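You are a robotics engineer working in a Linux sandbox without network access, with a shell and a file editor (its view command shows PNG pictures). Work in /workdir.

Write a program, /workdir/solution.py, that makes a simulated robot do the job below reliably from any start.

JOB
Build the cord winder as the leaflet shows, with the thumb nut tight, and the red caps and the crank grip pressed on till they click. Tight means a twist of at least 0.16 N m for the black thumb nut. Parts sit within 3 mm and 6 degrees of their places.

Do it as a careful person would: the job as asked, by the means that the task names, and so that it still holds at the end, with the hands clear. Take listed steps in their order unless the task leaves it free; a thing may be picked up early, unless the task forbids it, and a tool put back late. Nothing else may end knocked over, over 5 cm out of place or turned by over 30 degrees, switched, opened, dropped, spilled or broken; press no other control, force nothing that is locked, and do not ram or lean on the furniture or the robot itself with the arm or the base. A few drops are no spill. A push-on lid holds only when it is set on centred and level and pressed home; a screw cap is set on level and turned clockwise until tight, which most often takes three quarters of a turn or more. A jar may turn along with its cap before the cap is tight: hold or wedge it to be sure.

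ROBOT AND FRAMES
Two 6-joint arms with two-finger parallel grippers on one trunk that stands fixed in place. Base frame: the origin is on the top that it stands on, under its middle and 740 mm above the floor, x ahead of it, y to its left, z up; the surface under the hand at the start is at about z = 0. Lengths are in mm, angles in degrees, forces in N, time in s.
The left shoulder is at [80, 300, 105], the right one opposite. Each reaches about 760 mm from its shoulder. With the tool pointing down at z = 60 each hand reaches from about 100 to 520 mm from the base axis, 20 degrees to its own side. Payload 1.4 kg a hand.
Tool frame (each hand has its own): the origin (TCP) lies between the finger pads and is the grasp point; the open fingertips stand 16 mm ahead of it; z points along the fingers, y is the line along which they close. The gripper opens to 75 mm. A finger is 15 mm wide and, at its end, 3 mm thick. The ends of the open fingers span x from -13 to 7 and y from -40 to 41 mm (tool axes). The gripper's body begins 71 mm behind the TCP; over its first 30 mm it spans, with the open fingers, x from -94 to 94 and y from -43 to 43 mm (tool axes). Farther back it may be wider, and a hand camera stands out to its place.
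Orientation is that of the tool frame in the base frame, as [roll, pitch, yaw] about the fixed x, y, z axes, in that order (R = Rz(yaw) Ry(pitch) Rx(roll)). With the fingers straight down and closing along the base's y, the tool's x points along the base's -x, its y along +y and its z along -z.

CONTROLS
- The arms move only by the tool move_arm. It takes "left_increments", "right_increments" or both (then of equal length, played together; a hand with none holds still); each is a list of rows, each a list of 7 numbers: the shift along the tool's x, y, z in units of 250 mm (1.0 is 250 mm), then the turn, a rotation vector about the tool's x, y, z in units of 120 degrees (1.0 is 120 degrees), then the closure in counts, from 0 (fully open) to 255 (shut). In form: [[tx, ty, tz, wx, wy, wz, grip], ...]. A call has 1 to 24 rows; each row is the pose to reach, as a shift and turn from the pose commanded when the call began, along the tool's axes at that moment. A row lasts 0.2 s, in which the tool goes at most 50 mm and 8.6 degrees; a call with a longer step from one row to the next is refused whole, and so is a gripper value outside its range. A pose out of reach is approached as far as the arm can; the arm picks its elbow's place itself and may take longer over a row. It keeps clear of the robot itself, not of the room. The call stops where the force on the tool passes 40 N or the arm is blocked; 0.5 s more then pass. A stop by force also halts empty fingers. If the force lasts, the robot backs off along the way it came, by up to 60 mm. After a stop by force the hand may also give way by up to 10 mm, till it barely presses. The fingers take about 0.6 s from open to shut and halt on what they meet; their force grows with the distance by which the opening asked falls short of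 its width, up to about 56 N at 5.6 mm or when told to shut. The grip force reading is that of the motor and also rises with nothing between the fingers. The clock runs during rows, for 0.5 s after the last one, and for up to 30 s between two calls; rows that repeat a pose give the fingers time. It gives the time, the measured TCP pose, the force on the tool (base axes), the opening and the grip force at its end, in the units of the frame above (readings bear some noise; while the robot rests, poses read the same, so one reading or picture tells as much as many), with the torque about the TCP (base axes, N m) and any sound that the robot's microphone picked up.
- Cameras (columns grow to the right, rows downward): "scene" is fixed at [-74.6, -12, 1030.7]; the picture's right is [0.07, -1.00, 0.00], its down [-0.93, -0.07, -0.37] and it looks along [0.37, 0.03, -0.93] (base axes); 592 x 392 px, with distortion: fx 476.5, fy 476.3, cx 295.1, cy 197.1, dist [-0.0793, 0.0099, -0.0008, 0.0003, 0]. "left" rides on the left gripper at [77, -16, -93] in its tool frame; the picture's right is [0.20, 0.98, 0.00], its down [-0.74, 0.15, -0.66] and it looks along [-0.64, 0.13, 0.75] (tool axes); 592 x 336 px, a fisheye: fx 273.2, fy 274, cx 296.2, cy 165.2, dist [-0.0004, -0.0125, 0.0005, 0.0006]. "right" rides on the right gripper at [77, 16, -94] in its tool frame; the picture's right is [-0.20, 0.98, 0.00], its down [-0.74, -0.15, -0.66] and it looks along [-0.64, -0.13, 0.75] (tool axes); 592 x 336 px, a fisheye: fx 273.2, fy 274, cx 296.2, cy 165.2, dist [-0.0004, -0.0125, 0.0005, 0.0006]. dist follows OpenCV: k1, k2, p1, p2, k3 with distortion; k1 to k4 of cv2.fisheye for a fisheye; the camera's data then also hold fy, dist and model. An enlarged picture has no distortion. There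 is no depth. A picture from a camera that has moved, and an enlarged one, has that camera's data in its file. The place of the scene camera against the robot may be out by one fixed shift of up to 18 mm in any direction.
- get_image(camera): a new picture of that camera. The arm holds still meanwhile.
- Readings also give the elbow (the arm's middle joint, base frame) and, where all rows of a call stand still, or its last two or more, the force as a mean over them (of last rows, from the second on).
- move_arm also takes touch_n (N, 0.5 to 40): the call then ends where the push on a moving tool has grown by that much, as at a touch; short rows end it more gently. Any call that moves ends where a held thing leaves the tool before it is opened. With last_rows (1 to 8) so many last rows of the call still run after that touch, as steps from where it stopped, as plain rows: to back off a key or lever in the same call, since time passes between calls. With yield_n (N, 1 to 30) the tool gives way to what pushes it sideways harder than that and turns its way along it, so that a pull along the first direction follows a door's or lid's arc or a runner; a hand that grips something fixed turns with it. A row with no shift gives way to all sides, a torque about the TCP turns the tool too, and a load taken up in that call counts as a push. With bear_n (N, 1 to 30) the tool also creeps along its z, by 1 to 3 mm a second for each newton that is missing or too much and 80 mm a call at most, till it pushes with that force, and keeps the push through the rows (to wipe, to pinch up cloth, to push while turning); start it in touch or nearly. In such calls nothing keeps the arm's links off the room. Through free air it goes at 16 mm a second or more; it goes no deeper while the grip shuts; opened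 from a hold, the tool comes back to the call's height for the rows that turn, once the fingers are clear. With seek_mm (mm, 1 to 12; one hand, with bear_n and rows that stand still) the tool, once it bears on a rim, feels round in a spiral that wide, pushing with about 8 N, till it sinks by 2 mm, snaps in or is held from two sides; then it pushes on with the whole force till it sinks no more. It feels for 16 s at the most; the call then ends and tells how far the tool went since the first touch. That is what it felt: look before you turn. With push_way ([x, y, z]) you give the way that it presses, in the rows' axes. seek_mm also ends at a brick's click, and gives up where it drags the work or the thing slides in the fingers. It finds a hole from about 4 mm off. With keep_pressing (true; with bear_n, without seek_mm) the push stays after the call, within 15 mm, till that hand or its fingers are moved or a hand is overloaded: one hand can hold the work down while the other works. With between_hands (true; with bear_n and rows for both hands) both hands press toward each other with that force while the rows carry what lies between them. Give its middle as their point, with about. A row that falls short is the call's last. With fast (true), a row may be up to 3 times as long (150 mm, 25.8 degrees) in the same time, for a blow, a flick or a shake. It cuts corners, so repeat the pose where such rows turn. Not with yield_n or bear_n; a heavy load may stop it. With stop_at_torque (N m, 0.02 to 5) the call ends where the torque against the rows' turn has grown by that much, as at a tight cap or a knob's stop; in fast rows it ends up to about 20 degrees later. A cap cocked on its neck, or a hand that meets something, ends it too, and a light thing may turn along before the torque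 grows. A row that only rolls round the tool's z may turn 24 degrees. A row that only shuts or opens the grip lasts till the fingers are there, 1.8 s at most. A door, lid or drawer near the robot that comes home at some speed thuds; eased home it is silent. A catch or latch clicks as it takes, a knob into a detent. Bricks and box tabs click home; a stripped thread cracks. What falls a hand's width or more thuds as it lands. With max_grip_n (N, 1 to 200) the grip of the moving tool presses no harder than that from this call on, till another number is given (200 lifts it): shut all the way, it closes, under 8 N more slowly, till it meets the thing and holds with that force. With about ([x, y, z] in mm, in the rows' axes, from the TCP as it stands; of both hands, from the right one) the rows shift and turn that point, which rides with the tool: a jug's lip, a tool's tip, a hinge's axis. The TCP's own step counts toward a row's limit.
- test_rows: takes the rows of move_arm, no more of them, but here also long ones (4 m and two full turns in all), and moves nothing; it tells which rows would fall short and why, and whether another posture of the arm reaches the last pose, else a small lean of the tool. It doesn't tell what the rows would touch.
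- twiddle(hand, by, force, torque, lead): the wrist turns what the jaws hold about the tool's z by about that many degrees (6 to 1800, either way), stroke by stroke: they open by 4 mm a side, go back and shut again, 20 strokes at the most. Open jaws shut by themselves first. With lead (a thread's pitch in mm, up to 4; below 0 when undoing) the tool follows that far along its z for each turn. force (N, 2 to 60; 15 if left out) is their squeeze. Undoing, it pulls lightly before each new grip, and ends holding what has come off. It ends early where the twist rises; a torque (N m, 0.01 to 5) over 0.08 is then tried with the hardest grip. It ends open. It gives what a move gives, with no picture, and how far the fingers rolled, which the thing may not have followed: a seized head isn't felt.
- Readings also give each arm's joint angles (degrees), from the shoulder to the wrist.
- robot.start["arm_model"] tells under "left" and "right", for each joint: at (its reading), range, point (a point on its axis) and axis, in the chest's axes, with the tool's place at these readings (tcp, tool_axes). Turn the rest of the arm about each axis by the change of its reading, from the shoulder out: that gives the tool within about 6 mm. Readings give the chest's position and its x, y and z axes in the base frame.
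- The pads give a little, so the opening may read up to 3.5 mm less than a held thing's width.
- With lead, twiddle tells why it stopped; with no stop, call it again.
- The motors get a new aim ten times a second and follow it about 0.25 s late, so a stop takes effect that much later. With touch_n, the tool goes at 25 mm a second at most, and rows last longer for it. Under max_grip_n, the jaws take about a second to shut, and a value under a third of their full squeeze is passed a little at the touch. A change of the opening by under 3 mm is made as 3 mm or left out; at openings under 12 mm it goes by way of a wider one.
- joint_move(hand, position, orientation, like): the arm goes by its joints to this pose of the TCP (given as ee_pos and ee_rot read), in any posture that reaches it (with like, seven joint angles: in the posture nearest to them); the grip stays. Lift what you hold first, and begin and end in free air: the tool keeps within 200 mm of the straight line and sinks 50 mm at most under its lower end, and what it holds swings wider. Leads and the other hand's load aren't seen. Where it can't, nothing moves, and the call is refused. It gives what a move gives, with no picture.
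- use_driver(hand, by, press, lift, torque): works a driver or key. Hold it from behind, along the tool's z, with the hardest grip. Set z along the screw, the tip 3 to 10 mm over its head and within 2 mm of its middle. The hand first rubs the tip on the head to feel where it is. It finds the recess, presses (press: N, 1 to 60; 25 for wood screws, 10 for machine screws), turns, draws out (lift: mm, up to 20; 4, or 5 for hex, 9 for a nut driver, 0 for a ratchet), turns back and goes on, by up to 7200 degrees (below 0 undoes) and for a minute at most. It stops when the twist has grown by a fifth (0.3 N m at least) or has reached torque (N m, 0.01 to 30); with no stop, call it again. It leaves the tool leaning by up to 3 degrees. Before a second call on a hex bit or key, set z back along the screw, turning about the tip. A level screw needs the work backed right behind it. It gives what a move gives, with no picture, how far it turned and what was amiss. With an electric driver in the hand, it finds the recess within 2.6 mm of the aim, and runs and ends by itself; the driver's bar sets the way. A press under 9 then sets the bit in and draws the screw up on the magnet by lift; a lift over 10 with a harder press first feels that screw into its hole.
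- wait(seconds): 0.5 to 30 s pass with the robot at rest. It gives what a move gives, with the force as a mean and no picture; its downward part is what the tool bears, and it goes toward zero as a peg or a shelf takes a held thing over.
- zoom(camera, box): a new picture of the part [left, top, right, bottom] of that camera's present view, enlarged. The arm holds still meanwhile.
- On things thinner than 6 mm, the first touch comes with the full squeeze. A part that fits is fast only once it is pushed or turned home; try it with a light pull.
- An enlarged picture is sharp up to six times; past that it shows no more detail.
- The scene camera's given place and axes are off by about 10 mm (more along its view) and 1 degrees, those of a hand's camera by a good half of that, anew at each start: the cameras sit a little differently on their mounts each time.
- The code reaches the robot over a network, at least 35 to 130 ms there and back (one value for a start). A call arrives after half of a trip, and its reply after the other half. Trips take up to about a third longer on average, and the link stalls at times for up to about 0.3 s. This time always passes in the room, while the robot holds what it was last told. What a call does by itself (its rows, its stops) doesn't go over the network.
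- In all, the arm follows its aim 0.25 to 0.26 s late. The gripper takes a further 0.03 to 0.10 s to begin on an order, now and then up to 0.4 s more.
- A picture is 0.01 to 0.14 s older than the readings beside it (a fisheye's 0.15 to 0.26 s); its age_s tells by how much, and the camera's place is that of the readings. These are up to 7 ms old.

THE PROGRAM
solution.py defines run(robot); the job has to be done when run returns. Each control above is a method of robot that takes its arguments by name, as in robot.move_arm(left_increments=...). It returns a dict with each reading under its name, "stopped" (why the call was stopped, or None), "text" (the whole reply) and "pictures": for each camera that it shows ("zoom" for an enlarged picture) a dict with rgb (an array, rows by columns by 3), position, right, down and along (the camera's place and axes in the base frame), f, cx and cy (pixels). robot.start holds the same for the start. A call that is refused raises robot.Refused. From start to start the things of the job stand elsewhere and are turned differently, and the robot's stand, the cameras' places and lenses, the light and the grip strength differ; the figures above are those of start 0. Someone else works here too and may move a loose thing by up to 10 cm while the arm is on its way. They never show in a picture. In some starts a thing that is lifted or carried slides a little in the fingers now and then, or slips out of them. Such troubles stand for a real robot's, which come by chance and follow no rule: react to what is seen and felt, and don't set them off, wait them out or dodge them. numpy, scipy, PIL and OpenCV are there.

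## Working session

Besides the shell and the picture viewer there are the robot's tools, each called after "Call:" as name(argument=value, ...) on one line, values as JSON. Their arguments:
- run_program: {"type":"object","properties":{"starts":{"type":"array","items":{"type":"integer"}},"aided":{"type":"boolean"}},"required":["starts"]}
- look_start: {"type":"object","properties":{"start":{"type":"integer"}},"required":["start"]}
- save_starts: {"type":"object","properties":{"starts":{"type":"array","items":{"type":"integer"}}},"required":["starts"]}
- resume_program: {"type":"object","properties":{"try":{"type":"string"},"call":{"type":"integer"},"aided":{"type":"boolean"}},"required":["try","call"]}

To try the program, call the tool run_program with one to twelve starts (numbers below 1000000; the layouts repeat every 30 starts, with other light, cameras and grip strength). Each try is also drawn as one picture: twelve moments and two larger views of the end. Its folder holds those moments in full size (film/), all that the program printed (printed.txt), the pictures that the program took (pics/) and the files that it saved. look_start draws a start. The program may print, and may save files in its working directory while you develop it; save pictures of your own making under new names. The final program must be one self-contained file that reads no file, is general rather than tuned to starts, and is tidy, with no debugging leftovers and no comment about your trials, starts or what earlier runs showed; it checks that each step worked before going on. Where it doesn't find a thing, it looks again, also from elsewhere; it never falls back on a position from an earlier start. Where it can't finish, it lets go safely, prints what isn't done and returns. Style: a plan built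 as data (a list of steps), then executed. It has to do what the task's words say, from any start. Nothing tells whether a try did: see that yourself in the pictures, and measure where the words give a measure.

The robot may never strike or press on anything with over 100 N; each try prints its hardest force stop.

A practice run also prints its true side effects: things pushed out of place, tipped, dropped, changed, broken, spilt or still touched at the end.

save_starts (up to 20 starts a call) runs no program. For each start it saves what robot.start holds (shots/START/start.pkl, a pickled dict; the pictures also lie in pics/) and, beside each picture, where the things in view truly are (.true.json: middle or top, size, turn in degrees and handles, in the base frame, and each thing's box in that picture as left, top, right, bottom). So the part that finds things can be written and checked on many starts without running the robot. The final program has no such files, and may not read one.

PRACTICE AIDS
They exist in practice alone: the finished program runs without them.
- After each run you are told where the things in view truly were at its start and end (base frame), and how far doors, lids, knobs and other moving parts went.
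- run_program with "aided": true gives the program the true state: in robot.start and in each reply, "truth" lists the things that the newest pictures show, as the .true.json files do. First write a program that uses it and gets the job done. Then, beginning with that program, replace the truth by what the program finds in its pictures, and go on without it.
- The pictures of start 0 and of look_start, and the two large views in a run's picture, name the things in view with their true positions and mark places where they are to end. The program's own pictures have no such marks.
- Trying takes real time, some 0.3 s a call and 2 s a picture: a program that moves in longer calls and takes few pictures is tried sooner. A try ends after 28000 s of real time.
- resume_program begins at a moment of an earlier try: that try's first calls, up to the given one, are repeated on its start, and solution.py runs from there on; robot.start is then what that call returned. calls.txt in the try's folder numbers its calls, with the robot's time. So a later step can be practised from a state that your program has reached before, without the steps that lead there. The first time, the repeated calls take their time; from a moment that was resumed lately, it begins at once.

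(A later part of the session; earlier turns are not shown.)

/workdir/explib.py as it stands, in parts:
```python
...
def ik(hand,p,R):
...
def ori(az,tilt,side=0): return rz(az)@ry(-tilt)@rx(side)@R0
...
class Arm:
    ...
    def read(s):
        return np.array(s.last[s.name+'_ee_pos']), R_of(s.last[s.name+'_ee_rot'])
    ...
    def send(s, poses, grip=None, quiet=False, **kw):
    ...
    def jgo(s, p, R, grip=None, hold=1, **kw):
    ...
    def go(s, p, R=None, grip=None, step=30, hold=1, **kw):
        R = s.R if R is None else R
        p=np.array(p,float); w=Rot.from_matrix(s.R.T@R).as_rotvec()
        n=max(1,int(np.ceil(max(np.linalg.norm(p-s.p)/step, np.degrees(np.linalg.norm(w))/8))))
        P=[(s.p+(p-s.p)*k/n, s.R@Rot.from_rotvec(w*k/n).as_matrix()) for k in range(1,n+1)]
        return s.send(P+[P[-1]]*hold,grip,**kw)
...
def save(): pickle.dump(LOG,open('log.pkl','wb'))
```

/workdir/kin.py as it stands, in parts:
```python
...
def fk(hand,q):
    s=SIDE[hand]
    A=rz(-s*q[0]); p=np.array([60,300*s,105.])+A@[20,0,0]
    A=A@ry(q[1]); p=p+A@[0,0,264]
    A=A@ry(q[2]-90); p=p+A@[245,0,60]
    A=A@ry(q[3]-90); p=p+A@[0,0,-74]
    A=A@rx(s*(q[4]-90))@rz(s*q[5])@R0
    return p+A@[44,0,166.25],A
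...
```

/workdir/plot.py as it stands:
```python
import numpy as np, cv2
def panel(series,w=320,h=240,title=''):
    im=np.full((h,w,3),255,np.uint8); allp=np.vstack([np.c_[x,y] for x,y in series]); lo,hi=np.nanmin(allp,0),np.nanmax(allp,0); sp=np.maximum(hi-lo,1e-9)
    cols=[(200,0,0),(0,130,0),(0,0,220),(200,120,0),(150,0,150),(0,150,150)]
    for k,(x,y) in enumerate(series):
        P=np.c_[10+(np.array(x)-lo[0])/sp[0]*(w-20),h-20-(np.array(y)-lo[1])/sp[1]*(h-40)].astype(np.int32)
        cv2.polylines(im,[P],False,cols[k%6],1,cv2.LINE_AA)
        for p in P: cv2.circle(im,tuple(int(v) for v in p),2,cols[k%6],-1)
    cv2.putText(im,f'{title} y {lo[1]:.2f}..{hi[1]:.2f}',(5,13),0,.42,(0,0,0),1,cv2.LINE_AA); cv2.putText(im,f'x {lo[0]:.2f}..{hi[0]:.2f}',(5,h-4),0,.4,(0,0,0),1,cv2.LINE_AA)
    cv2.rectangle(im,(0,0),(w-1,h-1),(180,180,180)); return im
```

View /workdir/tmp/a.png

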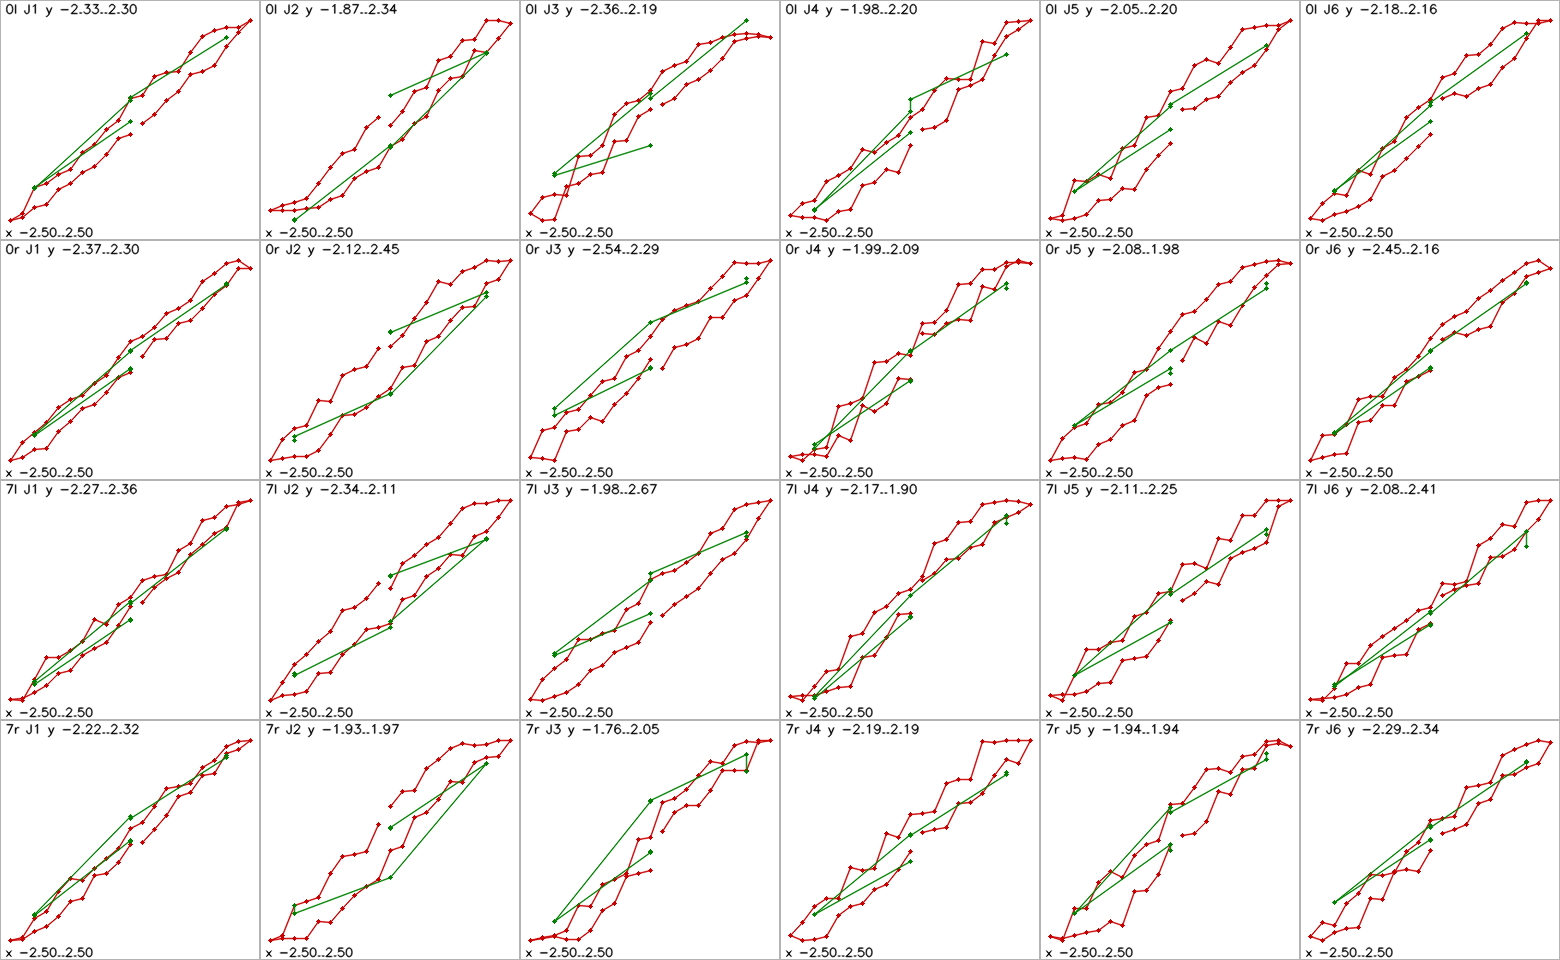

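```bash
cd /workdir && python3 -c "
import pickle,numpy as np
from kin import *
np.set_printoptions(precision=2,suppress=True,linewidth=200)
def R_of(r): return Rot.from_euler('xyz',r,degrees=True).as_matrix()
L=pickle.load(open('runs/004_start0/log.pkl','rb'))
A=[];B=[];C=[]
for h in ('left',):
  for e in L:
    if e['kind']=='pic' and e['hand']==h:
        r=e['read']; p,R=fk(h,np.delete(r[h+'_joint angles'],2)); tp,tR=np.array(r[h+'_ee_pos']),R_of(r[h+'_ee_rot'])
        c=e['pic']; cR=np.array([c['right'],c['down'],c['along']]).T
        A.append(np.r_[p-tp,Rot.from_matrix(R.T@tR).as_rotvec(degrees=True)]); B.append((tR.T@(c['position']-tp),Rot.from_matrix(tR.T@cR))); C.append((R.T@(c['position']-p),Rot.from_matrix(R.T@cR)))
print('fk(joints) vs ee',np.array(A).mean(0),np.array(A).std(0))
for X in (B,C): print(np.std([x[0] for x in X],0),np.std([(x[1]*X[0][1].inv()).as_rotvec(degrees=True) for x in X],0))
print(c['position'],c['right'],c['down'])
from plot import *
from PIL import Image
rows=[]
for s in (0,7):
    d=pickle.load(open(f'runs/007_start{s}/fr.pkl','rb'))
    for h in d:
        a=d[h]; c=np.array([fk(h,q)[0] for q in a[:,:6]]); m=np.array([fk(h,q)[0] for q in a[:,6:12]])
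        rows.append(np.hstack([panel([(c[:40,j],m[:40,j]-c[:40,j])],420,200,f'{s}{h[0]} xyz{j}') for j in range(3)]))
Image.fromarray(np.vstack(rows)).save('tmp/a.png')
"
```

```text
fk(joints) vs ee [ 0.02 -0.01  0.07  0.01  0.01  0.  ] [0.27 0.15 0.28 0.06 0.05 0.05]
[0.17 0.15 0.16] [0.04 0.03 0.03]
[0.18 0.15 0.21] [0.05 0.04 0.05]
[341.6 317.5 239.2] [ 0.9   0.44 -0.04] [ 0.21 -0.35  0.91]
```

View /workdir/tmp/a.png

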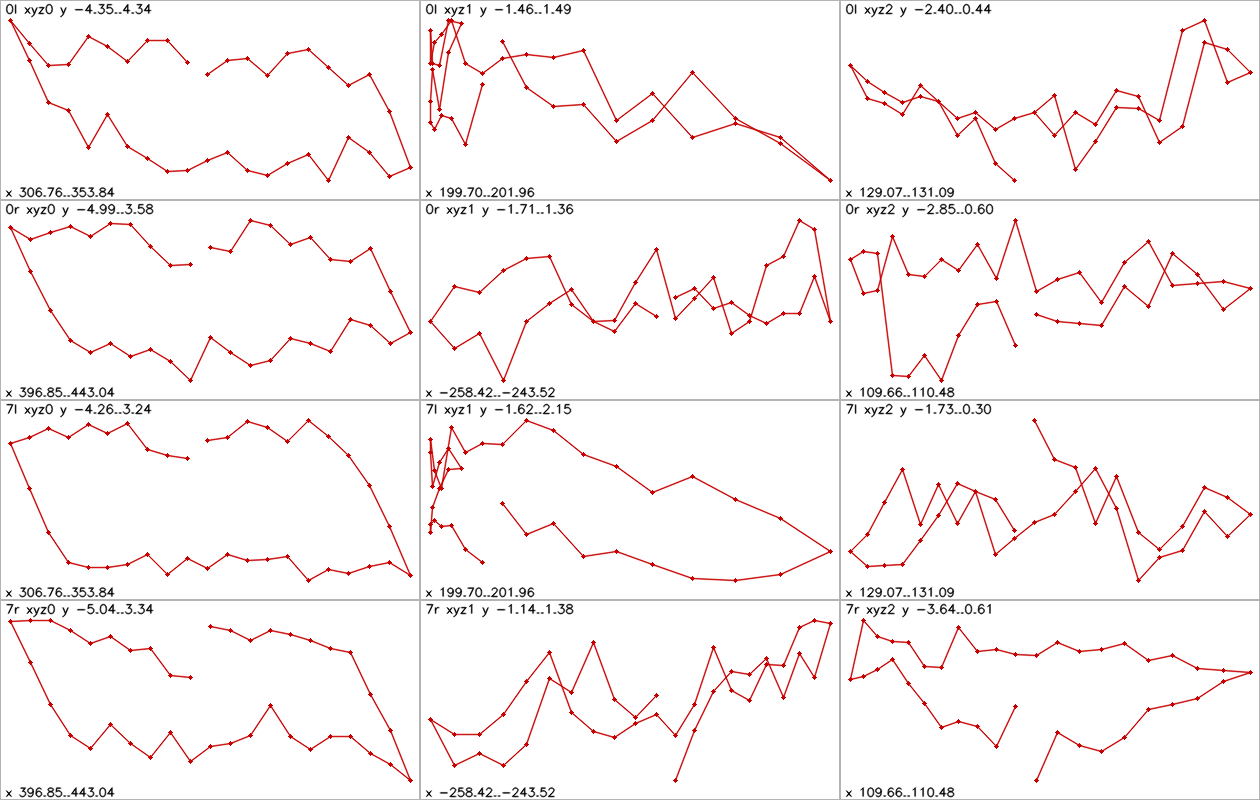

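```bash
cd /workdir && cat > exp_run.py <<'E'
def run(robot):
    out={}
    for h,p,R in (('left',[330,130,160],ori(-30,20)),):
        a=Arm(robot,h); a.go(a.p+[0,0,10],quiet=True); a.jgo(np.array(p,float),R,quiet=True,hold=3)
        q=ik(h,a.p,a.R)
        for name,j,st,n in (('J2',1,.3,12),('J5',4,.06,30),('J4',3,-.06,30),('J1',0,-.05,25),('J3',2,-.06,25),('J6',5,.1,20),('none',0,0,6)):
            rec=[]
            for k in range(n):
                q=q.copy(); q[j]+=st; r=a.send([fk(h,q)],quiet=True)
                rec.append(np.r_[q,ik(h,*a.read()),a.read()[0],a.q(),r['t']])
            out[name]=np.array(rec)
    pickle.dump(out,open('fr.pkl','wb'))
E
cat explib.py exp_run.py > solution.py
```

```text
(no output)
```

Call:
run_program(starts=[0])

```text
start 0: the program ran to its end; ended at 114 s after 150 calls; force stops 0; side effects: none; picture: runs/008_start0/film.png
truly, at the start (base frame, mm): orange disc middle [220.0, 218.0, 16.0], turned -95.0 degrees; yellow disc middle [274.0, -310.0, 14.0], turned -92.0 degrees; white ring middle [504.0, 40.0, 5.0], turned -77.0 degrees; white ring middle [461.0, -28.0, 5.0], turned -55.0 degrees; blue peg middle [336.0, 276.0, 31.0], turned -78.0 degrees; blue peg middle [398.0, 213.0, 31.0], turned -121.0 degrees; blue peg middle [463.0, 133.0, 31.0], turned -80.0 degrees; blue peg middle [529.0, 298.0, 31.0], turned -121.0 degrees; blue peg middle [468.0, 241.0, 31.0], turned -53.0 degrees; blue peg middle [410.0, 148.0, 31.0], turned -58.0 degrees; grey roller middle [446.0, -265.0, 15.0], turned -83.0 degrees; grey roller middle [469.0, -324.0, 15.0], turned -93.0 degrees; black thumb nut middle [450.0, -116.0, 9.0], turned -111.0 degrees; green crank grip middle [506.0, -93.0, 20.0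], turned -108.0 degrees; red cap middle [415.0, -338.0, 8.0], turned -60.0 degrees; red cap middle [530.0, -189.0, 8.0], turned -108.0 degrees
truly, at the end (base frame, mm): orange disc middle [220.0, 218.0, 16.0], turned -95.0 degrees; yellow disc middle [274.0, -310.0, 14.0], turned -92.0 degrees; white ring middle [504.0, 40.0, 5.0], turned -77.0 degrees; white ring middle [461.0, -28.0, 5.0], turned -55.0 degrees; blue peg middle [336.0, 276.0, 31.0], turned -78.0 degrees; blue peg middle [398.0, 213.0, 31.0], turned -121.0 degrees; blue peg middle [463.0, 133.0, 31.0], turned -80.0 degrees; blue peg middle [529.0, 298.0, 31.0], turned -121.0 degrees; blue peg middle [468.0, 241.0, 31.0], turned -53.0 degrees; blue peg middle [410.0, 148.0, 31.0], turned -58.0 degrees; grey roller middle [446.0, -265.0, 15.0], turned -83.0 degrees; grey roller middle [469.0, -324.0, 15.0], turned -93.0 degrees; black thumb nut middle [450.0, -116.0, 9.0], turned -111.0 degrees; green crank grip middle [506.0, -93.0, 20.0], turned -108.0 degrees; red cap middle [415.0, -338.0, 8.0], turned -60.0 degrees; red cap middle [530.0, -189.0, 8.0], turned -108.0 degrees
```

```bash
cd /workdir && python3 -c "
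import pickle,numpy as np
from plot import *
from PIL import Image
rows=[]
d=pickle.load(open('runs/008_start0/fr.pkl','rb'))
for h in d:
    a=d[h]; k=np.arange(len(a)); rows.append(np.hstack([panel([(k,a[:,j]-a[0,j]),(k,a[:,15+j]-a[0,j]),(k,a[:,6+j]-a[0,j])],215,150,f'{h}:{j+1}') for j in range(6)]+[panel([(k,a[:,12+j]-a[0,12+j]) for j in range(3)],260,150,'xyz')]))
Image.fromarray(np.vstack(rows)).save('tmp/a.png')
"
```

```text
(no output)
```

View /workdir/tmp/a.png

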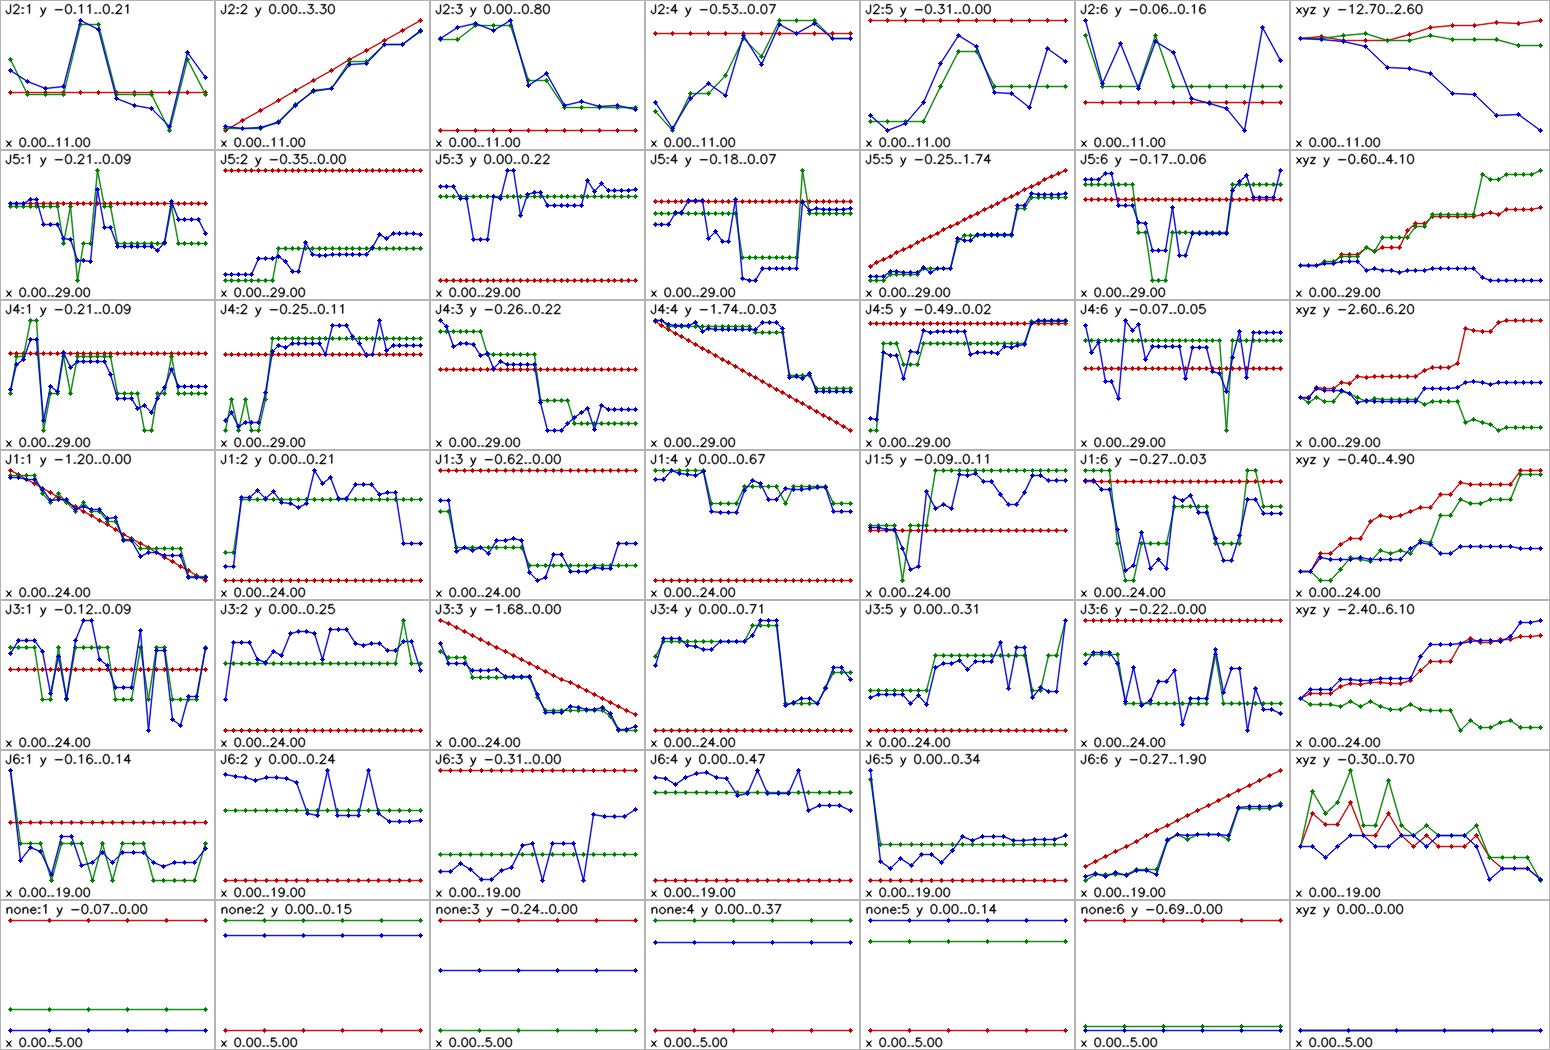

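```bash
cd /workdir && python3 -c "
import pickle,numpy as np
from PIL import Image
rows=[]
for s in (1,2,3,4,5,7):
    L=pickle.load(open(f'runs/006_start{s}/log.pkl','rb'))
    P=[e for e in L if e['kind']=='pic' and e['tag']=='surveyz']
    rows.append(np.hstack([np.array(Image.fromarray(e['pic']['rgb'][::-1,::-1]).resize((240,240))) for e in P]))
    print(s,[e['hand'] for e in P])
Image.fromarray(np.vstack(rows)).save('tmp/a.png')
"
```

```text
1 ['left', 'left', 'left', 'left', 'right', 'right', 'right', 'right']
2 ['left', 'left', 'left', 'left', 'right', 'right', 'right', 'right']
3 ['left', 'left', 'left', 'left', 'right', 'right', 'right', 'right']
4 ['left', 'left', 'left', 'left', 'right', 'right', 'right', 'right']
5 ['left', 'left', 'left', 'left', 'right', 'right', 'right', 'right']
7 ['left', 'left', 'left', 'left', 'right', 'right', 'right', 'right']
```

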